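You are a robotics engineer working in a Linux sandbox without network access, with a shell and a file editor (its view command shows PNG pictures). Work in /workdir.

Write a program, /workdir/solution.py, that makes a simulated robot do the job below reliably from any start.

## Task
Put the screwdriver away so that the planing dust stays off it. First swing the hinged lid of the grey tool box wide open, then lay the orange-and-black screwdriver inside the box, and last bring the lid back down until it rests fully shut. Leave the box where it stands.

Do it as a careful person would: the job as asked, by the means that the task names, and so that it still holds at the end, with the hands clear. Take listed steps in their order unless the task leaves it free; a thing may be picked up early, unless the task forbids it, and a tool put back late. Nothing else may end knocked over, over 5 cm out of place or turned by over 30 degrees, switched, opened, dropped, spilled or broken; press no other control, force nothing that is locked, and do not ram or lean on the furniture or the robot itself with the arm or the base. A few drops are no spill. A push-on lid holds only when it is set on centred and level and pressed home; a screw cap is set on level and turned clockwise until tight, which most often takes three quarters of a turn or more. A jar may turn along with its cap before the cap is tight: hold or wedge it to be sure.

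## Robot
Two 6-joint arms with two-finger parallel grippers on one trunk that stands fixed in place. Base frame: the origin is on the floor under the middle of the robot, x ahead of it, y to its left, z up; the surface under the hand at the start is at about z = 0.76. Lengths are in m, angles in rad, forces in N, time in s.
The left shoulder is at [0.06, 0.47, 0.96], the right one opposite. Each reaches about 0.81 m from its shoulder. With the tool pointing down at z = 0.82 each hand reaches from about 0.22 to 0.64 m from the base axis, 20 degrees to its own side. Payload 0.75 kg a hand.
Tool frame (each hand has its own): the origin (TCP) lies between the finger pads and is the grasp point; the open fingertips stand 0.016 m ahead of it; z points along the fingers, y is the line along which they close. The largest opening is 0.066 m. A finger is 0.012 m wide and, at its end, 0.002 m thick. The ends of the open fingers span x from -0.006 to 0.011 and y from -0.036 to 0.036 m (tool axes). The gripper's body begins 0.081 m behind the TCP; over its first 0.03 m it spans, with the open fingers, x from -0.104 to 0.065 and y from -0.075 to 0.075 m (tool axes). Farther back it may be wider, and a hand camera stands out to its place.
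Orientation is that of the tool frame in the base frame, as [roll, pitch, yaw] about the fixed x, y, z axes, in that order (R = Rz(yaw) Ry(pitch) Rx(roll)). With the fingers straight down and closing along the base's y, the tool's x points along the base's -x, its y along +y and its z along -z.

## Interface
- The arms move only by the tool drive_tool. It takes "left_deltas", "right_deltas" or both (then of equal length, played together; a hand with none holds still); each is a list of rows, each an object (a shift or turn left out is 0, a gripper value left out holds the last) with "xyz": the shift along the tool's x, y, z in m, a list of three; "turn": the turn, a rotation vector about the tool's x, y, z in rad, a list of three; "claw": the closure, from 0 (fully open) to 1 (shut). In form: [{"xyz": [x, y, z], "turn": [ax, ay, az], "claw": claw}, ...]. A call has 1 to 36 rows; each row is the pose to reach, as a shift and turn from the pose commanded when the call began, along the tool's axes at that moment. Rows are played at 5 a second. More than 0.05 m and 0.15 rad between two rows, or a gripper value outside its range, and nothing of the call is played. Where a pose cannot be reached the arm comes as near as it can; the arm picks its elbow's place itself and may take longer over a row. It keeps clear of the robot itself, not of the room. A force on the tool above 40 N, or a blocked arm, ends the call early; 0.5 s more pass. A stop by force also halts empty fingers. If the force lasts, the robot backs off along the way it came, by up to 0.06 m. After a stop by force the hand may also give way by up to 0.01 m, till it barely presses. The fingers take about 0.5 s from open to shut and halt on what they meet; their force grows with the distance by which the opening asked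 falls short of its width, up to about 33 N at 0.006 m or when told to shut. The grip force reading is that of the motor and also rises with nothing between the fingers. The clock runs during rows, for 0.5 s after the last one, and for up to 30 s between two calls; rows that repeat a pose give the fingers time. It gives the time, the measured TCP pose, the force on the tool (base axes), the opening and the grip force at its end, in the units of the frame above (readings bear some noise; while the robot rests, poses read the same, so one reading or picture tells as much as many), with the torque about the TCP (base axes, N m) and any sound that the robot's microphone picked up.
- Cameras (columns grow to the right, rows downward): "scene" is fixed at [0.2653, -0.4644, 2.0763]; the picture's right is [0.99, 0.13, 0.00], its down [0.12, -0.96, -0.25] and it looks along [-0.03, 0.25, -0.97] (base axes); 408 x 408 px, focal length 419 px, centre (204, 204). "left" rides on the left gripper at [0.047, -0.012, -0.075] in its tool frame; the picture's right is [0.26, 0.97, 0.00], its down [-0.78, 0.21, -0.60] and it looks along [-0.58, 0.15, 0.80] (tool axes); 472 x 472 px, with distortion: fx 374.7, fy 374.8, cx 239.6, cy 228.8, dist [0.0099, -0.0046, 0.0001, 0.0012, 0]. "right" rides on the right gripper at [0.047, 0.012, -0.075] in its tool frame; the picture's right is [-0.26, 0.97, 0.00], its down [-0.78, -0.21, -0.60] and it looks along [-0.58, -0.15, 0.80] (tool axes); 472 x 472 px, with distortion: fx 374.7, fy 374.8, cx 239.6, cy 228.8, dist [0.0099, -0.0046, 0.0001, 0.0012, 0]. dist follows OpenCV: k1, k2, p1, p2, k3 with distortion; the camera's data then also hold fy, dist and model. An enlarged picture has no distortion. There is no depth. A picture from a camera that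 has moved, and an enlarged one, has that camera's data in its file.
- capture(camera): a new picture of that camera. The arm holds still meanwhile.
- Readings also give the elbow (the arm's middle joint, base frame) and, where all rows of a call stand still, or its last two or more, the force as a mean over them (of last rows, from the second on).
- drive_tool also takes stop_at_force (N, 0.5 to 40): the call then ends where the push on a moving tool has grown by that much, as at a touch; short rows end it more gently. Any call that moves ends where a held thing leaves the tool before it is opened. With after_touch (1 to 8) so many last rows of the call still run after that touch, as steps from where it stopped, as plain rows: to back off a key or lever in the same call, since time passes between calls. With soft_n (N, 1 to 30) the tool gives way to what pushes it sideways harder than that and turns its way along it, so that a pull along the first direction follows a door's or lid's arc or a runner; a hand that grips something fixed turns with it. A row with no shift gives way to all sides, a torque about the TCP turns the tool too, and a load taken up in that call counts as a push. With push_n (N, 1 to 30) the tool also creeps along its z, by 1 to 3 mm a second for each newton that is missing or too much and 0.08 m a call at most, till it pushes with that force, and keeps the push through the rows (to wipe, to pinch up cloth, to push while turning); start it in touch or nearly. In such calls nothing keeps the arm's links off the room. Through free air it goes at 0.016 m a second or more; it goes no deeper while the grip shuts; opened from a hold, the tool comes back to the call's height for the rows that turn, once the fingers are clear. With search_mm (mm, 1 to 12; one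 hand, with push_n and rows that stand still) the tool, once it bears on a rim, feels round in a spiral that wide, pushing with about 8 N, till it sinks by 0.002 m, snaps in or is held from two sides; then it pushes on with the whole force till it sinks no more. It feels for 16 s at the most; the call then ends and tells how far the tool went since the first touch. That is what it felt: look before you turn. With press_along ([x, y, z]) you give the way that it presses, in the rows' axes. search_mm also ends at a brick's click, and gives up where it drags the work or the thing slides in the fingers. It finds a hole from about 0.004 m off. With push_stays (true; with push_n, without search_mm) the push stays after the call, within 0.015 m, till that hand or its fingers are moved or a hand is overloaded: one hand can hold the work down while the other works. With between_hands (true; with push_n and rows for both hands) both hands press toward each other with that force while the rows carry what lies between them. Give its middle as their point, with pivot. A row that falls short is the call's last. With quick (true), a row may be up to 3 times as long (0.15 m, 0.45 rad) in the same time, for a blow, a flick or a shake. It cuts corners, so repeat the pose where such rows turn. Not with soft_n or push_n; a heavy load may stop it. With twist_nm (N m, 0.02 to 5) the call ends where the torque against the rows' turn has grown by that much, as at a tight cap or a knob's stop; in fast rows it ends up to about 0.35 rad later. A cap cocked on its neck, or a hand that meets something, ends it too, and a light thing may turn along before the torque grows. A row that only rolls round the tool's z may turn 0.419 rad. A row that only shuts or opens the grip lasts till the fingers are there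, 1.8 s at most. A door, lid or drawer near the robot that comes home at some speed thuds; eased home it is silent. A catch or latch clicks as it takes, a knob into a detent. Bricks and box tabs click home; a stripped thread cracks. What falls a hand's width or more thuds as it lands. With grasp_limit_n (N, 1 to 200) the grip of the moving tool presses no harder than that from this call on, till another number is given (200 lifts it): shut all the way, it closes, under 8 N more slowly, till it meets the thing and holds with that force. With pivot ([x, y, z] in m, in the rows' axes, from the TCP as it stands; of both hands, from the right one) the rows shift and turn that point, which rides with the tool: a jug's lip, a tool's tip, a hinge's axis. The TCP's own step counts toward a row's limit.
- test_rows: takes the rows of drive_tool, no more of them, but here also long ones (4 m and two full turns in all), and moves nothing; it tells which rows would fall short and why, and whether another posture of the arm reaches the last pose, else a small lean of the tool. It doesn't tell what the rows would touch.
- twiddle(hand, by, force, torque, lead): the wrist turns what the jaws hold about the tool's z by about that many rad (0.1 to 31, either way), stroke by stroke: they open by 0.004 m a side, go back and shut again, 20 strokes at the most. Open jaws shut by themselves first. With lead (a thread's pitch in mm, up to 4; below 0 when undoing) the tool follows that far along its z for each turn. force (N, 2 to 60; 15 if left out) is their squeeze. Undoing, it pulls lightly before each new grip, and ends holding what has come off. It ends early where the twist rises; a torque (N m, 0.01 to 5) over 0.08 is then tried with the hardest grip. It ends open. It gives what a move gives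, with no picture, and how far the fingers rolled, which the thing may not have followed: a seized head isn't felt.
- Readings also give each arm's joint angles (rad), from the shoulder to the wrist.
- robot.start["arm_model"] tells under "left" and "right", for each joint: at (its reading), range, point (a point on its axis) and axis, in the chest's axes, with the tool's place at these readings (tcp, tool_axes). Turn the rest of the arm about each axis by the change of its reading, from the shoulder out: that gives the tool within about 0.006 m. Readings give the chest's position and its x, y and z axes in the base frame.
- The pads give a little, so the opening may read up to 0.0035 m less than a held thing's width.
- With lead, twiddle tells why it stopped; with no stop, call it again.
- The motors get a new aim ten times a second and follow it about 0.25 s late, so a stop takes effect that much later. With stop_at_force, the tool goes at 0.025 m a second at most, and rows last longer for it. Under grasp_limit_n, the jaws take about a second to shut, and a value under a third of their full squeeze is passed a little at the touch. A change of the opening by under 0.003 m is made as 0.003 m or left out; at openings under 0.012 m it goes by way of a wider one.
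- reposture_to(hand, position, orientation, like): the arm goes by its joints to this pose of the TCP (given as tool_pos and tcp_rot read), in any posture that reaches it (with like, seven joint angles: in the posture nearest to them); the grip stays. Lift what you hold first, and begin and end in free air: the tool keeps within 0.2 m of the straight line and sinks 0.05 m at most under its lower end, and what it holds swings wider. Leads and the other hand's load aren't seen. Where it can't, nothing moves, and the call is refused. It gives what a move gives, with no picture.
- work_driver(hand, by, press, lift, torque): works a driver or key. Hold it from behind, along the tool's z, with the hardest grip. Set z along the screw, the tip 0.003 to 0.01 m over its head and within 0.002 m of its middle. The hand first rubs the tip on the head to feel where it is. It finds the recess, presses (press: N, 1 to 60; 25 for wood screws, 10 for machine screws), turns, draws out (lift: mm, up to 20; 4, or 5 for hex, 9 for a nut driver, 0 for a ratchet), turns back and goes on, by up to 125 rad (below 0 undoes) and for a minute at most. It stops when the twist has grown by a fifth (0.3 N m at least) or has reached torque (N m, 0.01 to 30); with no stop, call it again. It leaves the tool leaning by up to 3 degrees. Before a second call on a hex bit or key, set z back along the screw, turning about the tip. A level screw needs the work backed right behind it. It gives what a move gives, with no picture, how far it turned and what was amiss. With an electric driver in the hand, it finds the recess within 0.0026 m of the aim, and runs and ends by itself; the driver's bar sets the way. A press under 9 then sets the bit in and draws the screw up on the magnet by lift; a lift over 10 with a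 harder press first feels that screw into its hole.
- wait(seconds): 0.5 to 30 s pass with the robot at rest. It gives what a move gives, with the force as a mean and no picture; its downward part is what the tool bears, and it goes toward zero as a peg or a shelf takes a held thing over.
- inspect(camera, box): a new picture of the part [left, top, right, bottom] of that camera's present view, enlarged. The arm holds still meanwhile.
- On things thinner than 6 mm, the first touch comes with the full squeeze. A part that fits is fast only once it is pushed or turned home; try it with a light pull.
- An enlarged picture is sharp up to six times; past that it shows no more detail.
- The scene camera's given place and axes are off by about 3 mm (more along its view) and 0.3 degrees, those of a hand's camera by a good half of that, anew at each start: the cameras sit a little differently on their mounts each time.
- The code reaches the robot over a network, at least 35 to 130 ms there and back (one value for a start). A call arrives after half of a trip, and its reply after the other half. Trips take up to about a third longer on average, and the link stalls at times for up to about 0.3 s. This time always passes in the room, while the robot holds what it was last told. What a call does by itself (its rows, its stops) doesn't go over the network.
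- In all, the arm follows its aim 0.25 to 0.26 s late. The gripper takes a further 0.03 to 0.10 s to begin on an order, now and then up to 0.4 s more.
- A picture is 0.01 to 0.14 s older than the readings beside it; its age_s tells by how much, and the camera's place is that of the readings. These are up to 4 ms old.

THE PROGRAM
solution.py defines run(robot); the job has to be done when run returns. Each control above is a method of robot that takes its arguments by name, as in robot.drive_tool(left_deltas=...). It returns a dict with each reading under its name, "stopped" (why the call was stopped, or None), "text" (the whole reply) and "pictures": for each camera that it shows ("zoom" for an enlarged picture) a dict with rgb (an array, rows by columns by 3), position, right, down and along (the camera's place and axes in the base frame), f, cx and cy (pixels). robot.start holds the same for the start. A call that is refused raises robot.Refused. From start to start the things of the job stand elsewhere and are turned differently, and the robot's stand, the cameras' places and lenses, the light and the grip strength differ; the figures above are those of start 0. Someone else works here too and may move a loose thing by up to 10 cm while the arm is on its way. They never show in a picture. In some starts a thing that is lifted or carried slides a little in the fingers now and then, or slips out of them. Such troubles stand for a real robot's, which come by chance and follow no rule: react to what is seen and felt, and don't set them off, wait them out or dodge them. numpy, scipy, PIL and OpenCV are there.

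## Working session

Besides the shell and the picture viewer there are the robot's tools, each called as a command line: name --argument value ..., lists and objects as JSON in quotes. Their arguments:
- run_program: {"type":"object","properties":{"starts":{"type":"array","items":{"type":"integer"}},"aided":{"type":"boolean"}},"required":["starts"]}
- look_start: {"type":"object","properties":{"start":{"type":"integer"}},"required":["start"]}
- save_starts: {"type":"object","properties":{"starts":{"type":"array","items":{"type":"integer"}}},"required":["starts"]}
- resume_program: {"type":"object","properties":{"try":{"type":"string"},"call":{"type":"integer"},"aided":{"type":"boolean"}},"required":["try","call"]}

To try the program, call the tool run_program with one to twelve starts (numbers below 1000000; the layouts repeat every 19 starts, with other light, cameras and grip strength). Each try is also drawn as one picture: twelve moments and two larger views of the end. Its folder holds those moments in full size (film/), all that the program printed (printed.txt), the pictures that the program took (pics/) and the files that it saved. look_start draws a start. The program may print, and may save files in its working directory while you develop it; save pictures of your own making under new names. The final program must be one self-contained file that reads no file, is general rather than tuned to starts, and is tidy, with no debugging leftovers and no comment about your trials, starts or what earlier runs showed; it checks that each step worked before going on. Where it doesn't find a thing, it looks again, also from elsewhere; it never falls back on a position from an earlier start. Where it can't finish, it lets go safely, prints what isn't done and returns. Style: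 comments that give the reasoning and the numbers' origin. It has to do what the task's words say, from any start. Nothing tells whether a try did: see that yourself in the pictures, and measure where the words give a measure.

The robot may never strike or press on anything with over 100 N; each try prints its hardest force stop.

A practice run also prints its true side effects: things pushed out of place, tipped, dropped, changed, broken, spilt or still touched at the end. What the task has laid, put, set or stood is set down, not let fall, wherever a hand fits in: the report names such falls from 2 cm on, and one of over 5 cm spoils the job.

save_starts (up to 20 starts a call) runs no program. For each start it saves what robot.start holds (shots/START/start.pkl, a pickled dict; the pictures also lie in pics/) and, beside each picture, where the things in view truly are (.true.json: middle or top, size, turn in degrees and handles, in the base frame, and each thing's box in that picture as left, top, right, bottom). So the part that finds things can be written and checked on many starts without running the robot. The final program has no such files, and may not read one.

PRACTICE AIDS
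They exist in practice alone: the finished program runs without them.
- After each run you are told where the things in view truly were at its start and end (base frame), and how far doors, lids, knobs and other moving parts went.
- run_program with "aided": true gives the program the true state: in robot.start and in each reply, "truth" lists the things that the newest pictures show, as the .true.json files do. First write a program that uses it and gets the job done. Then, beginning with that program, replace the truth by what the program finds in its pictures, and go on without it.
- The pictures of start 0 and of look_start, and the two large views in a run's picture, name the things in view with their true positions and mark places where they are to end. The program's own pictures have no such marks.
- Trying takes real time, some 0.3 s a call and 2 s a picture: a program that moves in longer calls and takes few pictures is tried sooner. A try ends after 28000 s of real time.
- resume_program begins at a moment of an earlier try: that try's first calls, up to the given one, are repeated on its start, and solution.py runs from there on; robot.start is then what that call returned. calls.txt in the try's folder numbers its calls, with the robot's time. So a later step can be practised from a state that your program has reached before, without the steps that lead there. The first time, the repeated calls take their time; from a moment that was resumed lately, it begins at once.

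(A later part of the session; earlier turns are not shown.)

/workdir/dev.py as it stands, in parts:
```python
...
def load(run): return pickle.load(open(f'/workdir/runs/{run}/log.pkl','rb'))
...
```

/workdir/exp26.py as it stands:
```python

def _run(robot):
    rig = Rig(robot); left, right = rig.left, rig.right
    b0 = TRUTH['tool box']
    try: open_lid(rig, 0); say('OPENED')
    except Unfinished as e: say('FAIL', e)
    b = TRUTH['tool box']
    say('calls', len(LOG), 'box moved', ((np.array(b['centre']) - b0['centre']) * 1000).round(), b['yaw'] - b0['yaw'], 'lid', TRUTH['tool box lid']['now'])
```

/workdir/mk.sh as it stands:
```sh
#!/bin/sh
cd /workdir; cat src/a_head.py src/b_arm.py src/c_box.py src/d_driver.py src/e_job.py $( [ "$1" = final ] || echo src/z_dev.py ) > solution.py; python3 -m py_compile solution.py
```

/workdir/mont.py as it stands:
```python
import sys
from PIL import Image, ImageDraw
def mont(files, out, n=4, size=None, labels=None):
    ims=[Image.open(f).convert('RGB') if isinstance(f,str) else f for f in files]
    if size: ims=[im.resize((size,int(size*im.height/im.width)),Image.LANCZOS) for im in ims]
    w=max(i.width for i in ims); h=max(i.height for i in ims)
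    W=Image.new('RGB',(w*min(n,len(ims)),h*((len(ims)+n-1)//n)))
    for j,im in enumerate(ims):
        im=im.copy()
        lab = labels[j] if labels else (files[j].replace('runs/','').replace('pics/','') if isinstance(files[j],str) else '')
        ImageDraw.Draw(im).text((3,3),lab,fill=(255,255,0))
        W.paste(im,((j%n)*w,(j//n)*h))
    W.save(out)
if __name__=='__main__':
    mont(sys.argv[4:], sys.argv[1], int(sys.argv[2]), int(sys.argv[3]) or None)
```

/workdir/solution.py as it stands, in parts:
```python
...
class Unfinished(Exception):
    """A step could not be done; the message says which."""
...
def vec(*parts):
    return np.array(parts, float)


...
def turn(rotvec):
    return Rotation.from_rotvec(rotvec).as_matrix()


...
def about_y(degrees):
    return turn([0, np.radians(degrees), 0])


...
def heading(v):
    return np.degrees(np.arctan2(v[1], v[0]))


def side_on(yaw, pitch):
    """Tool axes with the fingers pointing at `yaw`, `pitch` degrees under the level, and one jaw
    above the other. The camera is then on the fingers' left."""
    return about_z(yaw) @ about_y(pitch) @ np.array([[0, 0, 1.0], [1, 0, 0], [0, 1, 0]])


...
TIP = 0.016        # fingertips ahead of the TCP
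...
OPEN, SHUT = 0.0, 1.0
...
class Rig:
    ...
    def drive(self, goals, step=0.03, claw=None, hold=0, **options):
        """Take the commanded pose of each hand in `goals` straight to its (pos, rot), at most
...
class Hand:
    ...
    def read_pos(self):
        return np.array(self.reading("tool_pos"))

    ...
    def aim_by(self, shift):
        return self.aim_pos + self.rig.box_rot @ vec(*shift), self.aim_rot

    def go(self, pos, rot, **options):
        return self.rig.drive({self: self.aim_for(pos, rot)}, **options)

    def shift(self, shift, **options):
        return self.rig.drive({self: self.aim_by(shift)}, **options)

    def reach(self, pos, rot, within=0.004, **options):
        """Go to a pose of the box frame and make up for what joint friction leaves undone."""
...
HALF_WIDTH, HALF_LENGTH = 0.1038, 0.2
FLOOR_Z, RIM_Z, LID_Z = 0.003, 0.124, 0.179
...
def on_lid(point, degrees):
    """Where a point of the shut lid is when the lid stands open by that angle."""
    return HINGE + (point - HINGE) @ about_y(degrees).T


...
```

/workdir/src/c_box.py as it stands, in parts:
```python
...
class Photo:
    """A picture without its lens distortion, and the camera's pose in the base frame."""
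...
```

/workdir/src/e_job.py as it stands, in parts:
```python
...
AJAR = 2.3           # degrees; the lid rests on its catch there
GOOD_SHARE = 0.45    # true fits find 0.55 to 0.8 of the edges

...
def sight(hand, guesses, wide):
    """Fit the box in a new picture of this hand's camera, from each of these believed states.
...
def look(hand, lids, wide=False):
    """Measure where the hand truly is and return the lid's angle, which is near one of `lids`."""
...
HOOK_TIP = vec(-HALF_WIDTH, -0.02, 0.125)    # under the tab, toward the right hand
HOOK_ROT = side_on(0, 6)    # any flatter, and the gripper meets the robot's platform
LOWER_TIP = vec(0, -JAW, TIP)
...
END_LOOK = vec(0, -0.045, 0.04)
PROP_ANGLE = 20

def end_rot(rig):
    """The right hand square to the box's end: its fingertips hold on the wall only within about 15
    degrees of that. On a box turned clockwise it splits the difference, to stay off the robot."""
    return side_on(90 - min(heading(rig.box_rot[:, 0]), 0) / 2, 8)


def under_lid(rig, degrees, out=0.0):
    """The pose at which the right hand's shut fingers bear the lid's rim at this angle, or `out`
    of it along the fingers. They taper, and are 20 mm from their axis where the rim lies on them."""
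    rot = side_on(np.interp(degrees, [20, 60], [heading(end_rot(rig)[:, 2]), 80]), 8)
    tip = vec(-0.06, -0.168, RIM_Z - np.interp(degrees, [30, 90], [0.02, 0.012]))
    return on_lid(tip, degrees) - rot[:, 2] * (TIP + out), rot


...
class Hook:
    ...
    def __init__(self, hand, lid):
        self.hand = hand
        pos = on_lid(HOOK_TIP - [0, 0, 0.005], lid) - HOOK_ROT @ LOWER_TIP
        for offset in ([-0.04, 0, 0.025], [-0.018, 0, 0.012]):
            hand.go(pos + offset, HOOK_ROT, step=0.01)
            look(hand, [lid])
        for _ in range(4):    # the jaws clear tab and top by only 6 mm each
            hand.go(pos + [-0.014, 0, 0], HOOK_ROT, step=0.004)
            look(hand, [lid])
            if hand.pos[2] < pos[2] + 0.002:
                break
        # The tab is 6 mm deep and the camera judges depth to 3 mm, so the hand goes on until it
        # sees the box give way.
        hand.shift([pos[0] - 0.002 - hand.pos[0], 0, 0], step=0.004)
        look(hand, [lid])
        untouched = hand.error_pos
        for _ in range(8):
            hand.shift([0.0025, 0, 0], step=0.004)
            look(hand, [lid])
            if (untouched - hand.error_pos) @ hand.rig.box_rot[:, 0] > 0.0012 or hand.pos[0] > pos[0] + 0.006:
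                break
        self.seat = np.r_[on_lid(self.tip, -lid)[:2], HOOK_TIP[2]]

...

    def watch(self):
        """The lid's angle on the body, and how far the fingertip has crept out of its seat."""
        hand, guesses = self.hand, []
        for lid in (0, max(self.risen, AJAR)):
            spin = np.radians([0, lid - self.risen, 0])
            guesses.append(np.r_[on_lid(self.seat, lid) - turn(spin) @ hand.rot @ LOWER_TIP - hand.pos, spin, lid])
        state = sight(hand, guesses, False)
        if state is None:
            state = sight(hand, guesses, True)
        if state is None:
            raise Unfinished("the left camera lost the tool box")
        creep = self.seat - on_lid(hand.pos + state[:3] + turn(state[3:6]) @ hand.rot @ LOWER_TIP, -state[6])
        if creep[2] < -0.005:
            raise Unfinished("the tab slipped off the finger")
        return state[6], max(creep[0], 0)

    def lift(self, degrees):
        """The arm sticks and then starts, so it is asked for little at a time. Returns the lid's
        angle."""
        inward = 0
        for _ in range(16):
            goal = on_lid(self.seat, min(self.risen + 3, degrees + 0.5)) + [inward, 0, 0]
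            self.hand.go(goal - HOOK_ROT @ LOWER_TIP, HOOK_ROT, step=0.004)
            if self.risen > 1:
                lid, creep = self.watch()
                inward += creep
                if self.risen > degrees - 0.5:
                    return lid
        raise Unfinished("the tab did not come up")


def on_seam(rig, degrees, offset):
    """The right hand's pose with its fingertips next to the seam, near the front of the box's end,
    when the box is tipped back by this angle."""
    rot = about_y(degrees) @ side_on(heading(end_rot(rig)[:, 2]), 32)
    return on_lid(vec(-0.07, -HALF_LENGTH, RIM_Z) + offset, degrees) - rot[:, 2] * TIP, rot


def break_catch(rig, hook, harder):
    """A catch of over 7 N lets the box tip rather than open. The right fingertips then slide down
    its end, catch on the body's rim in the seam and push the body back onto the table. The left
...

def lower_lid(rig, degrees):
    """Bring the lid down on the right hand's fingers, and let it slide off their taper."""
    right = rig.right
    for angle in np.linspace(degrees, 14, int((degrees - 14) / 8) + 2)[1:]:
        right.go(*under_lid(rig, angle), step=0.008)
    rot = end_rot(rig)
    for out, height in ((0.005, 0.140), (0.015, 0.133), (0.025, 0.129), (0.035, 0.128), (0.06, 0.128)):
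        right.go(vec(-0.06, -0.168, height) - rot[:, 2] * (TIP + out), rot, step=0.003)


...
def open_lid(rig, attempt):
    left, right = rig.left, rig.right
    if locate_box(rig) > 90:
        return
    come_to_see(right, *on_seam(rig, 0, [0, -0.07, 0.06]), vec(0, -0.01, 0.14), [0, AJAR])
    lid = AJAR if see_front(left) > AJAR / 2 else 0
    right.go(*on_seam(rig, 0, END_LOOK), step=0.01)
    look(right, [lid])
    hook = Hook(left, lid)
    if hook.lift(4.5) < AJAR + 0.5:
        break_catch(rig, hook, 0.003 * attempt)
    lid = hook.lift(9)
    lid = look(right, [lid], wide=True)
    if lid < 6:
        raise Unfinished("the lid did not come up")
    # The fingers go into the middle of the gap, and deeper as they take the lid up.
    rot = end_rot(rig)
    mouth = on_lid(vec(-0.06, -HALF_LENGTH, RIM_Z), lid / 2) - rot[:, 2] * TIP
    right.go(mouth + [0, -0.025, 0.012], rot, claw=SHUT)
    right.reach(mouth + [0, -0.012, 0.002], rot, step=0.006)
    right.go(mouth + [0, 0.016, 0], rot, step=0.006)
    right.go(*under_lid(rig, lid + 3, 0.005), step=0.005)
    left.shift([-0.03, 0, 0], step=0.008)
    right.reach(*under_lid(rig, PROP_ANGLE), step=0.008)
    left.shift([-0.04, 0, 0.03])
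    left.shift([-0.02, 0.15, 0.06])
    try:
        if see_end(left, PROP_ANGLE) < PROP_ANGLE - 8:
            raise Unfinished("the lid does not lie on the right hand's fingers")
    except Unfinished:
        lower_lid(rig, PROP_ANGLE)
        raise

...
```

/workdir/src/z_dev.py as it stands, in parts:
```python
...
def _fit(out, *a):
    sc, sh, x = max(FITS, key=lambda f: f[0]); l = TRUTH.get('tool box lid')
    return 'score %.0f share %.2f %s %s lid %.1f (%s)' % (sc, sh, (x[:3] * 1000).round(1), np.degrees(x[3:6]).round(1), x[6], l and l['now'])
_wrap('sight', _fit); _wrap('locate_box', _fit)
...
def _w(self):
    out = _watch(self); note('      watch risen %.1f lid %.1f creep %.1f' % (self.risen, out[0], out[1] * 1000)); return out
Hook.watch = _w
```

```bash
cd /workdir
python3 - <<'EOF'
s=open('src/e_job.py').read()
a=s.index("    def watch(self):"); b=s.index("def lower_lid(")
new='''    def watch(self):
        """Measure the lid's angle on the body, and how far the fingertip has crept from its seat."""
        hand, guesses = self.hand, []
        for lid in (0, max(self.risen, AJAR)):
            spin = np.radians([0, lid - self.risen, 0])
            guesses.append(np.r_[on_lid(self.seat, lid) - turn(spin) @ hand.rot @ LOWER_TIP - hand.pos, spin, lid])
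        state = sight(hand, guesses, False)
        if state is None:
            state = sight(hand, guesses, True)
        if state is None:
            raise Unfinished("the left camera lost the tool box")
        creep = self.seat - on_lid(hand.pos + state[:3] + turn(state[3:6]) @ hand.rot @ LOWER_TIP, -state[6])
        if creep[2] < -0.005:
            raise Unfinished("the tab slipped off the finger")
        self.lid, self.creep = state[6], max(creep[0], 0)

    def step(self, degrees):
        """Move the tab by this angle from where it has got to; the arm sticks and then starts."""
        rot = about_y(max(self.lid - 6, 0)) @ HOOK_ROT
        tip = self.tip + on_lid(self.seat, self.risen + degrees) - on_lid(self.seat, self.risen)
        self.hand.go(vec(tip[0] + self.creep, self.seat[1], tip[2]) - rot @ LOWER_TIP, rot, step=0.004)


def on_seam(rig, degrees, offset):
    """The right hand's pose with its fingertips next to the seam, near the front of the box's end,
    when the box is tipped back by this angle. At this slope the tips need little pressure to hold."""
    rot = about_y(degrees) @ side_on(heading(end_rot(rig)[:, 2]), 42)
    return on_lid(vec(-0.07, -HALF_LENGTH, RIM_Z) + offset, degrees) - rot[:, 2] * TIP, rot


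def push_body_down(rig, hook, harder):
    """The right fingertips slide down the end of the tipped box, catch on the body's rim in the
    seam and push the body back onto the table. The left hand only holds still, so the friction in
    its joints works for it."""
    left, right = rig.left, rig.right
    tilt = hook.risen
    right.go(*on_seam(rig, tilt, [0, -0.015, 0.022]), step=0.006, claw=SHUT)
    right.go(*on_seam(rig, tilt, [0, -0.002, 0.011]), step=0.004)
    right.shift([0, 0.005 + harder, 0], step=0.003)
    for _ in range(18):
        sunk = np.clip(tilt - hook.risen, 0, 2)
        whole = rig.drive({right: right.aim_by([0, 0.001, -0.003]),
                           left: left.aim_by([hook.creep, -0.0004, 0.002 * sunk])}, step=0.003)
        hook.watch()
        tip = right.pos + TIP * right.rot[:, 2]
        if hook.lid > FREE or tip[2] < RIM_Z or not whole:
            break
    right.error_pos = right.error_pos - rig.box_rot[:, 1] * (tip[1] + HALF_LENGTH)    # the box has slid
    right.shift([0, -0.005, max(right.read_pos[2] - right.aim_pos[2], 0) + 0.004], step=0.004)
    right.shift([0, -0.035, 0.01], step=0.006)
    right.go(*on_seam(rig, 0, END_LOOK), claw=OPEN)


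def lift_lid(rig, hook):
    """Raise the tab. A catch of over 7 N lets the whole box tip instead of the lid."""
    pushes = 0
    for _ in range(30):
        if hook.risen < 3.5 or hook.lid > FREE:
            hook.step(3 if hook.risen < 1.5 or hook.lid > FREE else 1.8)
        elif pushes < 3:
            push_body_down(rig, hook, 0.002 * pushes)
            pushes += 1
        else:
            break
        if hook.risen > 1:
            hook.watch()
        if hook.lid > FREE and hook.risen > 14:
            return
    for _ in range(8):
        if hook.risen > 0:
            hook.step(-2)
    raise Unfinished("the lid's catch did not give")


'''
s=s[:a]+new+s[b:]
s=s.replace('''        self.hand = hand
        pos = on_lid(HOOK_TIP''','''        self.hand, self.lid, self.creep = hand, lid, 0.0
        pos = on_lid(HOOK_TIP''')
s=s.replace("GOOD_SHARE = 0.45","FREE = AJAR + 0.5\nGOOD_SHARE = 0.45")
a=s.index("    if hook.lift(4.5)"); b=s.index("    left.shift([-0.04, 0, 0.03])")
new='''    lift_lid(rig, hook)
    lid = look(right, [hook.risen], wide=True)
    if lid < 10:
        raise Unfinished("the lid did not come up")
    # The fingers go into the middle of the gap, and deeper as they take the lid up.
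    rot = end_rot(rig)
    mouth = on_lid(vec(-0.06, -HALF_LENGTH, RIM_Z), lid / 2) - rot[:, 2] * TIP
    right.go(mouth + [0, -0.025, 0.02], rot, claw=SHUT)
    right.go(mouth + [0, -0.012, 0.006], rot, step=0.006)
    right.go(mouth + [0, 0.02, 0.004], rot, step=0.006)
    right.reach(*under_lid(rig, lid, 0.008), step=0.005)
    left.shift([-0.03, 0, 0], step=0.008)
    right.reach(*under_lid(rig, PROP_ANGLE), step=0.008)
'''
s=s[:a]+new+s[b:]
s=s.replace("PROP_ANGLE = 20","PROP_ANGLE = 22")
open('src/e_job.py','w').write(s)
s=open('src/z_dev.py').read()
s=s.replace("(self.risen, out[0], out[1] * 1000)","(self.risen, self.lid, self.creep * 1000)")
s=s.replace("    return 'score %.0f share","    shut = max([f[0] for f in FITS if abs(f[2][6]) < 0.3], default=0); opn = max([f[0] for f in FITS if abs(f[2][6]) >= 0.3], default=0)\n    return '[%.0f/%.0f] ' % (shut, opn) + 'score %.0f share")
open('src/z_dev.py','w').write(s)
EOF
./mk.sh; cat exp26.py >> solution.py
```

```text
(no output)
```

run_program --starts '[2,13,4,15,16,17,18,1]' --aided true

```text
start 2: the program ran to its end; ended at 69 s after 66 calls; force stops 0; side effects: tool box lid is still touched; picture: runs/044_start2/film.png
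truly, at the start (base frame, m): tool box lid middle [0.363, 0.057, 0.927], turned to -0.0 degrees (shut 0.0, open 105.0); cross screwdriver middle [0.422, -0.384, 0.775], turned -98.0 degrees; tool box middle [0.364, 0.057, 0.821], turned -86.0 degrees
truly, at the end (base frame, m): tool box lid middle [0.376, 0.078, 0.927], turned to -0.0 degrees (shut 0.0, open 105.0); cross screwdriver middle [0.422, -0.384, 0.775], turned -98.0 degrees; tool box middle [0.377, 0.078, 0.822], turned -87.0 degrees
truly, parts that move: tool box lid turns from 0 (shut) to 105 (open) degrees: -0 at the start, -0 to 0.1 on the way, -0 at the end
FAIL the left camera lost the tool box
calls 66 box moved [13. 21.  1.] -1.0 lid -0.0

start 13: the program ran to its end; ended at 101 s after 91 calls; force stops 0; side effects: none; picture: runs/044_start13/film.png
truly, at the start (base frame, m): tool box lid middle [0.372, 0.025, 0.927], turned to -0.0 degrees (shut 0.0, open 105.0); cross screwdriver middle [0.307, -0.29, 0.775], turned 64.0 degrees; tool box middle [0.373, 0.025, 0.821], turned -90.0 degrees
truly, at the end (base frame, m): tool box lid middle [0.56, 0.041, 0.977], turned to 105.0 degrees (shut 0.0, open 105.0); cross screwdriver middle [0.307, -0.29, 0.775], turned 64.0 degrees; tool box middle [0.386, 0.04, 0.822], turned -90.0 degrees
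truly, parts that move: tool box lid turns from 0 (shut) to 105 (open) degrees: -0 at the start, -0 to 105 on the way, 105 at the end
OPENED
calls 91 box moved [13. 15.  1.] 0.0 lid 105.0

start 4: the program ran to its end; ended at 98 s after 79 calls; force stops 0; side effects: none; picture: runs/044_start4/film.png
truly, at the start (base frame, m): tool box lid middle [0.354, 0.154, 0.927], turned to -0.0 degrees (shut 0.0, open 105.0); cross screwdriver middle [0.409, -0.226, 0.775], turned -93.0 degrees; tool box middle [0.355, 0.154, 0.821], turned -84.0 degrees
truly, at the end (base frame, m): tool box lid middle [0.536, 0.196, 0.977], turned to 105.0 degrees (shut 0.0, open 105.0); cross screwdriver middle [0.409, -0.226, 0.775], turned -93.0 degrees; tool box middle [0.363, 0.176, 0.822], turned -83.0 degrees
truly, parts that move: tool box lid turns from 0 (shut) to 105 (open) degrees: -0 at the start, -0 to 105 on the way, 105 at the end
OPENED
calls 79 box moved [ 8. 22.  1.] 1.0 lid 105.0

start 15: the program ran to its end; ended at 101 s after 90 calls; force stops 0; side effects: none; picture: runs/044_start15/film.png
truly, at the start (base frame, m): tool box lid middle [0.322, 0.171, 0.927], turned to -0.0 degrees (shut 0.0, open 105.0); cross screwdriver middle [0.326, -0.216, 0.775], turned -1.0 degrees; tool box middle [0.323, 0.171, 0.821], turned -86.0 degrees
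truly, at the end (base frame, m): tool box lid middle [0.524, 0.207, 0.977], turned to 105.0 degrees (shut 0.0, open 105.0); cross screwdriver middle [0.326, -0.216, 0.775], turned -1.0 degrees; tool box middle [0.349, 0.208, 0.822], turned -90.0 degrees; taped cord splice middle [0.651, -0.198, 0.767], turned 138.0 degrees
truly, parts that move: tool box lid turns from 0 (shut) to 105 (open) degrees: -0 at the start, -0 to 105 on the way, 105 at the end
OPENED
calls 90 box moved [26. 37.  1.] -4.0 lid 105.0

start 16: the program ran to its end; ended at 93 s after 74 calls; force stops 0; side effects: none; picture: runs/044_start16/film.png
truly, at the start (base frame, m): tool box lid middle [0.372, 0.025, 0.927], turned to -0.0 degrees (shut 0.0, open 105.0); cross screwdriver middle [0.326, -0.273, 0.775], turned 152.0 degrees; tool box middle [0.373, 0.025, 0.821], turned -90.0 degrees
truly, at the end (base frame, m): tool box lid middle [0.557, 0.04, 0.977], turned to 105.0 degrees (shut 0.0, open 105.0); cross screwdriver middle [0.326, -0.273, 0.775], turned 152.0 degrees; tool box middle [0.382, 0.039, 0.822], turned -90.0 degrees
truly, parts that move: tool box lid turns from 0 (shut) to 105 (open) degrees: -0 at the start, -0 to 105 on the way, 105 at the end
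OPENED
calls 74 box moved [ 9. 14.  1.] 0.0 lid 105.0

start 17: the program ran to its end; ended at 54 s after 53 calls; force stops 0; side effects: none; picture: runs/044_start17/film.png
truly, at the start (base frame, m): tool box lid middle [0.424, -0.012, 0.927], turned to -0.0 degrees (shut 0.0, open 105.0); cross screwdriver middle [0.477, -0.363, 0.768], turned -157.0 degrees; tool box middle [0.425, -0.012, 0.821], turned -92.0 degrees
truly, at the end (base frame, m): tool box lid middle [0.438, -0.009, 0.931], turned to 2.3 degrees (shut 0.0, open 105.0); cross screwdriver middle [0.477, -0.363, 0.768], turned -157.0 degrees; tool box middle [0.437, -0.009, 0.822], turned -91.0 degrees; taped cord splice middle [0.7, -0.399, 0.767], turned 139.0 degrees
truly, parts that move: tool box lid turns from 0 (shut) to 105 (open) degrees: -0 at the start, -0 to 10.8 on the way, 2.3 at the end
FAIL the left camera lost the tool box
calls 53 box moved [12.  3.  1.] 1.0 lid 2.3

start 18: the program ran to its end; ended at 98 s after 79 calls; force stops 0; side effects: none; picture: runs/044_start18/film.png
truly, at the start (base frame, m): tool box lid middle [0.372, 0.025, 0.927], turned to -0.0 degrees (shut 0.0, open 105.0); cross screwdriver middle [0.339, -0.34, 0.775], turned -119.0 degrees; tool box middle [0.373, 0.025, 0.821], turned -90.0 degrees
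truly, at the end (base frame, m): tool box lid middle [0.559, 0.044, 0.977], turned to 105.0 degrees (shut 0.0, open 105.0); cross screwdriver middle [0.339, -0.34, 0.775], turned -119.0 degrees; tool box middle [0.385, 0.041, 0.822], turned -89.0 degrees
truly, parts that move: tool box lid turns from 0 (shut) to 105 (open) degrees: -0 at the start, -0 to 105 on the way, 105 at the end
OPENED
calls 79 box moved [12. 16.  1.] 1.0 lid 105.0

start 1: the program ran to its end; ended at 96 s after 86 calls; force stops 0; side effects: none; picture: runs/044_start1/film.png
truly, at the start (base frame, m): tool box lid middle [0.332, 0.064, 0.927], turned to -0.0 degrees (shut 0.0, open 105.0); cross screwdriver middle [0.373, -0.444, 0.775], turned -98.0 degrees; tool box middle [0.333, 0.064, 0.821], turned -81.0 degrees
truly, at the end (base frame, m): tool box lid middle [0.513, 0.116, 0.977], turned to 105.0 degrees (shut 0.0, open 105.0); cross screwdriver middle [0.373, -0.444, 0.775], turned -98.0 degrees; tool box middle [0.341, 0.088, 0.822], turned -81.0 degrees; taped cord splice middle [0.651, -0.348, 0.767], turned 138.0 degrees
truly, parts that move: tool box lid turns from 0 (shut) to 105 (open) degrees: -0 at the start, -0 to 105 on the way, 105 at the end
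OPENED
calls 86 box moved [ 8. 24.  1.] 0.0 lid 105.0
```

```bash
cd /workdir && cat > lg.sh <<'EOF'
#!/bin/sh
# lg.sh run from to : compact dev log
sed -n "/$2/,/$3/p" runs/$1/dev.txt | grep -v "sight" | sed -e 's/ g66.0//; s/ g0.0//; s/push_body_down/pbd/; s/\[ */[/g; s/  */ /g' | awk '/^ watch/{printf " |%s %s %s", $3,$5,$7; next} {printf "\n%s", $0} END{print ""}' | cut -c1-${4:-210}
EOF
chmod +x lg.sh; for s in 2 15 17; do echo == $s; ./lg.sh 044_start$s " step l" swing_to; done
```

```text
== 2

24 step l [-119 -19 154] p6 lag [6 0 18] F [-4 2 -5] | box [0.367, 0.057] -86 t0 lid -0.0
25 step l [-118 -19 155] p7 lag [6 -1 28] F [-4 -2 -11] | box [0.367, 0.057] -86 t0 lid -0.0
26 step l [-116 -19 159] p6 lag [4 -2 34] F [-2 -15 -19] | box [0.368, 0.057] -86 t1 lid 0.0
27 step l [-113 -18 168] p6 lag [1 -3 37] F [0 -20 -20] | box [0.369, 0.058] -86 t2 lid 0.1 |2.2 -0.0 0.0
29 step l [-112 -18 173] p6 lag [0 -5 38] F [1 -13 -20] | box [0.369, 0.058] -86 t4 lid 0.1 |3.6 -0.0 0.0
31 pbd r [-69 -228 166] p42 lag [3 3 5] F [-9 -7 2] | box [0.369, 0.058] -86 t4 lid 0.1
32 pbd r [-67 -218 155] p42 lag [1 7 6] F [-8 -13 3] | box [0.369, 0.059] -86 t4 lid 0.1
33 pbd r [-67 -214 155] p42 lag [1 8 6] F [-8 -13 4] | box [0.369, 0.063] -87 t5 lid 0.1
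34 pbd l [-111 -18 175] p6 lag [-1 -6 36] F [1 -9 -18] r [-67 -212 153] p42 lag [2 7 6] F [-8 -14 5] | box [0.369, 0.064] -87 t5 lid 0.1 |4.2 0.0 0.0
36 pbd l [-111 -17 174] p6 lag [-1 -7 37] F [1 -8 -19] r [-67 -210 152] p42 lag [1 6 3] F [-6 -13 7] | box [0.37, 0.066] -87 t4 lid 0.1 |4.0 3.4 0.0
38 pbd r [-67 -212 152] p42 lag [2 2 8] F [-4 0 -1] | box [0.37, 0.066] -87 t4 lid 0.1
39 pbd r [-66 -245 158] p42 lag [1 -1 11] F [10 7 -7] | box [0.37, 0.066] -87 t5 lid 0.1
40 pbd r [-70 -256 175] p42 lag [2 -2 11] F [12 5 -5] g65.8 | box [0.37, 0.066] -87 t5 lid 0.1 |4.5 0.0 0.0
42 pbd r [-68 -230 176] p42 lag [3 2 4] F [-9 -8 2] | box [0.37, 0.066] -87 t5 lid 0.1
43 pbd r [-68 -215 160] p42 lag [3 3 3] F [-9 -7 2] | box [0.37, 0.066] -87 t5 lid 0.1
44 pbd r [-66 -212 158] p42 lag [1 7 6] F [-9 -14 2] | box [0.369, 0.066] -87 t5 lid 0.1
45 pbd l [-111 -17 178] p6 lag [-1 -7 33] F [2 -6 -16] r [-66 -210 156] p42 lag [0 6 5] F [-5 -11 4] | box [0.369, 0.068] -87 t5 lid 0.1 |4.9 0.0 0.0
47 pbd l [-111 -17 178] p6 lag [-1 -7 33] F [1 2 -14] r [-66 -209 155] p42 lag [0 6 3] F [-5 -13 7] | box [0.369, 0.069] -87 t5 lid 0.1 |4.9 3.6 0.1
49 pbd r [-66 -212 155] p42 lag [1 1 7] F [-2 2 -1] | box [0.369, 0.069] -87 t5 lid 0.1
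50 pbd r [-66 -245 161] p42 lag [1 -1 11] F [9 6 -6] | box [0.369, 0.068] -87 t6 lid 0.1
51 pbd r [-71 -257 176] p42 lag [2 -1 10] F [13 6 -3] g65.8 | box [0.368, 0.068] -87 t6 lid 0.1 |5.3 4.9 0.0
53 step l [-111 -20 182] p6 lag [1 -6 40] F [1 -1 -20] | box [0.367, 0.067] -87 t7 lid 0.1 |6.1 0.0 0.0
55 pbd r [-66 -231 181] p42 lag [2 3 5] F [-9 -6 1] | box [0.367, 0.067] -87 t7 lid 0.1
56 pbd r [-67 -215 165] p42 lag [3 4 4] F [-8 -7 2] | box [0.367, 0.066] -87 t7 lid 0.1
57 pbd r [-65 -210 163] p42 lag [1 7 6] F [-8 -14 3] | box [0.367, 0.07] -87 t8 lid 0.0
58 pbd l [-111 -21 185] p6 lag [0 -5 37] F [1 -4 -18] r [-65 -208 161] p42 lag [1 7 5] F [-8 -15 5] | box [0.367, 0.071] -87 t8 lid 0.1 |6.9 -0.0 0.0
60 pbd l [-110 -20 185] p6 lag [0 -6 37] F [0 -3 -18] r [-65 -206 161] p42 lag [0 6 2] F [-6 -12 7] | box [0.368, 0.073] -88 t8 lid 0.1 |6.8 -0.0 0.3
62 pbd l [-110 -19 184] p7 lag [0 -8 38] F [-1 -3 -19] r [-64 -204 160] p41 lag [0 5 0] F [-6 -15 10] | box [0.368, 0.075] -88 t7 lid 0.1 |6.6 0.0 1.7
64 pbd l [-111 -24 199] p5 lag [2 -3 23] F [-1 0 -8] r [-66 -201 153] p42 lag [2 3 4] F [-5 -7 4] | box [0.377, 0.078] -87 t0 lid -0.0
FAIL the left camera lost the tool box
calls 66 box moved [13. 21. 1.] -1.0 lid -0.0
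== 15

26 step l [-112 -14 153] p6 lag [3 0 12] F [-6 -11 -14] | box [0.326, 0.171] -85 t0 lid -0.0
27 step l [-110 -14 159] p7 lag [2 -1 17] F [-2 -14 -19] | box [0.326, 0.171] -85 t0 lid 0.1
28 step l [-108 -12 166] p7 lag [0 -3 21] F [1 -12 -21] | box [0.326, 0.172] -86 t2 lid 0.1 |1.7 0.0 0.0
30 step l [-109 -13 171] p6 lag [1 -4 21] F [1 -9 -21] | box [0.325, 0.172] -86 t3 lid 0.1 |3.3 0.0 0.0
32 step l [-108 -15 177] p6 lag [0 -4 22] F [2 -9 -20] | box [0.323, 0.17] -85 t5 lid 0.1 |4.9 0.0 0.0
34 pbd r [-67 -229 172] p42 lag [0 4 5] F [-8 -10 0] | box [0.323, 0.17] -85 t5 lid 0.1
35 pbd r [-71 -215 160] p42 lag [3 5 5] F [-6 -10 3] | box [0.323, 0.17] -85 t5 lid 0.1
36 pbd r [-68 -212 158] p42 lag [0 8 8] F [-7 -16 2] | box [0.322, 0.171] -85 t6 lid 0.1
37 pbd l [-108 -14 180] p6 lag [0 -5 20] F [0 -4 -18] r [-67 -211 156] p42 lag [0 7 7] F [-4 -15 5] | box [0.322, 0.172] -85 t6 lid 0.1 |5.6 0.0 0.0
39 pbd l [-108 -12 179] p6 lag [0 -7 20] F [-2 -4 -18] r [-67 -209 156] p42 lag [0 6 4] F [-7 -19 7] | box [0.322, 0.174] -86 t6 lid 0.1 |5.5 0.0 0.0
41 pbd l [-108 -12 179] p6 lag [0 -8 20] F [-2 0 -18] r [-67 -207 155] p42 lag [0 5 2] F [-6 -18 9] | box [0.323, 0.176] -86 t5 lid 0.1 |5.4 0.0 0.0
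43 pbd l [-107 -10 178] p6 lag [-1 -10 21] F [0 5 -17] g66.1 r [-67 -205 154] p41 lag [-1 4 -1] F [-9 -18 11] | box [0.324, 0.178] -86 t5 lid 0.1 |5.1 0.0 0.0
45 pbd l [-106 -10 178] p6 lag [-1 -11 21] F [-1 10 -18] g66.1 r [-66 -204 154] p41 lag [-1 4 -3] F [-8 -20 12] | box [0.324, 0.179] -86 t5 lid 0.1 |5.1 0.0 0.0
47 pbd l [-108 -16 183] p5 lag [0 -4 16] F [0 2 -12] r [-68 -202 143] p42 lag [1 3 5] F [-3 -7 4] | box [0.331, 0.179] -84 t0 lid 6.2 |6.6 5.9 3.1
49 pbd r [-69 -213 142] p42 lag [2 -1 10] F [3 7 -1] | box [0.331, 0.179] -84 t0 lid 6.3
50 pbd r [-68 -249 147] p43 lag [1 0 15] F [8 12 -6] | box [0.331, 0.179] -84 t0 lid 6.5
51 pbd r [-68 -257 175] p42 lag [-1 0 14] F [11 9 -3] g65.8 | box [0.331, 0.179] -84 t0 lid 6.5 |6.9 6.1 4.4
53 step l [-104 -18 195] p6 lag [2 0 15] F [-4 -7 -11] | box [0.331, 0.179] -84 t0 lid 9.6 |10.0 11.0 0.0
55 step l [-98 -15 208] p11 lag [2 0 14] F [-1 -5 -12] | box [0.331, 0.179] -84 t0 lid 13.0 |13.4 14.9 0.0
57 step l [-93 -13 218] p15 lag [2 -1 15] F [-1 -1 -10] | box [0.331, 0.179] -84 t0 lid 15.6 |16.0 17.6 0.0
60 open_lid r [-61 -240 178] p7 lag [2 0 4] F [-3 -1 5] | box [0.331, 0.179] -84 t0 lid 15.7
61 open_lid r [-59 -231 153] p8 lag [2 3 5] F [-7 -8 6] | box [0.331, 0.179] -84 t0 lid 15.7
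62 open_lid r [-59 -196 151] p8 lag [2 3 6] F [-6 -9 6] | box [0.331, 0.179] -84 t0 lid 15.8
63 open_lid r [-59 -193 149] p8 lag [1 4 8] F [-7 -11 5] | box [0.331, 0.179] -84 t0 lid 15.8
64 open_lid l [-121 -13 224] p15 lag [0 -1 9] F [3 6 -2] | box [0.331, 0.179] -84 t0 lid 14.9
65 open_lid r [-56 -187 148] p9 lag [2 7 33] F [0 -6 -14] | box [0.332, 0.185] -84 t0 lid 15.3
66 open_lid r [-52 -184 171] p8 lag [-1 7 32] F [1 -5 -13] | box [0.33, 0.187] -84 t0 lid 24.3
67 open_lid l [-160 -14 249] p15 lag [-1 0 13] F [1 0 -9] | box [0.33, 0.188] -85 t0 lid 24.6
68 open_lid l [-183 130 319] p15 lag [1 6 3] F [-4 -10 -1] | box [0.33, 0.188] -85 t0 lid 25.0
69 swing_to l [-86 338 307] p12 lag [-77 -210 23] F [-4 -9 -2] | box [0.349, 0.205] -90 t0 lid 20.9
== 17

22 step l [-120 -13 149] p6 lag [7 -1 20] F [-6 10 -2] | box [0.427, -0.013] -91 t0 lid -0.0
23 step l [-119 -13 150] p7 lag [6 0 30] F [-4 8 -7] | box [0.427, -0.013] -91 t0 lid -0.0
24 step l [-118 -13 158] p6 lag [5 0 33] F [-2 -12 -12] | box [0.429, -0.013] -91 t0 lid 0.0
25 step l [-118 -13 158] p6 lag [5 1 44] F [1 -17 -18] | box [0.429, -0.013] -91 t0 lid 0.1
26 step l [-114 -11 168] p6 lag [1 -1 46] F [2 -21 -20] | box [0.43, -0.012] -92 t2 lid 0.1 |2.2 0.0 0.0
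28 step l [-113 -11 170] p6 lag [0 -3 50] F [2 -12 -19] | box [0.43, -0.011] -92 t3 lid 0.1 |2.8 0.0 0.0
30 step l [-112 -12 173] p6 lag [-1 -3 54] F [3 -26 -22] | box [0.431, -0.013] -92 t4 lid 0.1 |3.5 0.0 0.0
32 step l [-112 -13 173] p6 lag [0 -2 61] F [2 -14 -25] | box [0.431, -0.013] -92 t4 lid 0.1 |3.5 0.0 0.0
34 pbd r [-71 -229 166] p42 lag [5 3 4] F [-13 -5 2] | box [0.431, -0.013] -92 t4 lid 0.1
35 pbd r [-68 -214 156] p42 lag [5 4 4] F [-12 -7 2] | box [0.431, -0.013] -92 t4 lid 0.1
36 pbd r [-65 -213 155] p42 lag [2 8 5] F [-13 -13 3] | box [0.432, -0.013] -92 t5 lid 0.1
37 pbd l [-110 -12 175] p6 lag [-3 -4 58] F [2 -10 -23] r [-65 -212 153] p42 lag [2 8 5] F [-12 -12 3] | box [0.432, -0.011] -92 t5 lid 0.1 |4.3 0.0 0.0
39 pbd l [-109 -12 176] p6 lag [-3 -4 58] F [2 -4 -22] r [-64 -210 150] p42 lag [1 7 4] F [-8 -11 6] | box [0.432, -0.01] -92 t5 lid 0.1 |4.4 0.0 0.0
41 pbd l [-108 -10 176] p6 lag [-4 -6 58] F [2 -1 -22] r [-63 -209 150] p42 lag [0 7 2] F [-6 -12 8] | box [0.433, -0.009] -92 t5 lid 0.1 |4.3 0.0 0.0
43 pbd l [-108 -9 175] p7 lag [-5 -7 58] F [1 0 -22] r [-63 -208 149] p42 lag [0 7 -1] F [-9 -13 10] | box [0.434, -0.007] -92 t4 lid 0.3 |4.2 0.0 0.0
45 pbd l [-112 -16 198] p5 lag [-1 -1 36] F [0 -4 -11] r [-65 -203 144] p42 lag [2 2 1] F [-3 -2 5] | box [0.437, -0.009] -91 t0 lid 10.2 |10.3 11.7 2.5
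47 pbd r [-64 -215 144] p42 lag [1 1 6] F [0 3 -1] | box [0.437, -0.009] -91 t0 lid 10.4
48 pbd r [-63 -250 148] p42 lag [0 0 11] F [14 5 -7] | box [0.437, -0.009] -91 t0 lid 10.7
49 pbd r [-69 -256 175] p42 lag [-1 0 11] F [13 5 -4] g65.7 | box [0.437, -0.009] -91 t0 lid 10.8 |10.9 12.7 3.5
51 step l [-104 -14 217] p12 lag [2 1 29] F [-1 0 -7] | box [0.437, -0.009] -91 t0 lid 2.3
FAIL the left camera lost the tool box
calls 53 box moved [12. 3. 1.] 1.0 lid 2.3
```

```bash
cd /workdir && grep -h -B0 "sight" runs/044_start2/dev.txt | tail -16 | cut -c1-150; cat > t2.py <<'EOF'
from dev import *
ims=[];labs=[]
for run,idx in (('044_start2',(30,37,48,52)),('044_start15',(48,58))):
    L=load(run)
    for i in idx:
        p=Photo(L[i][2]['pictures']['left']); ims.append(Image.fromarray((255*(p.rgb/255.)**.6).astype('uint8'))); labs.append(f'{run} {i}')
mont(ims,'view/a.png',3,None,labs)
EOF
python3 t2.py
```

```text
   .. 46 sight [80/78] score 80 share 0.66 [-11.  -11.3 -19.8] [ 0.2 -5.9  0.6] lid 0.0 (0.0)
--
   .. 48 sight [76/80] score 80 share 0.66 [ -8.7 -12.4  -4.7] [ 0.2 -1.2  0.9] lid 3.6 (0.1)
--
   .. 52 sight [76/80] score 80 share 0.68 [ -7.4 -12.4  -1.7] [ 0.2 -0.6  0.9] lid 4.9 (0.1)
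--
   .. 54 sight [75/73] score 75 share 0.64 [-11.7  -9.9 -24.5] [ 0.2 -7.1  0.3] lid 0.0 (0.1)
--
   .. 59 sight [62/56] score 62 share 0.59 [-13.2 -12.3 -27.2] [ 0.1 -7.6  0.5] lid -0.0 (0.1)
--
   .. 61 sight [60/49] score 60 share 0.58 [-13.8 -13.6 -27.2] [ 0.1 -7.7  0.4] lid -0.0 (0.1)
--
   .. 63 sight [55/54] score 55 share 0.50 [-14.3  -9.4 -25.7] [ 0.1 -6.1  1.4] lid 0.0 (0.1)
--
   .. 65 sight [2/6] score 6 share 0.20 [-4.7  5.2 -1.8] [-1.6  0.7  1. ] lid 10.9 (-0.0)
   .. 66 sight [22/34] score 34 share 0.32 [ -4.9  11.4 -26.4] [0.3 2.  2.3] lid 9.1 (-0.0)
```

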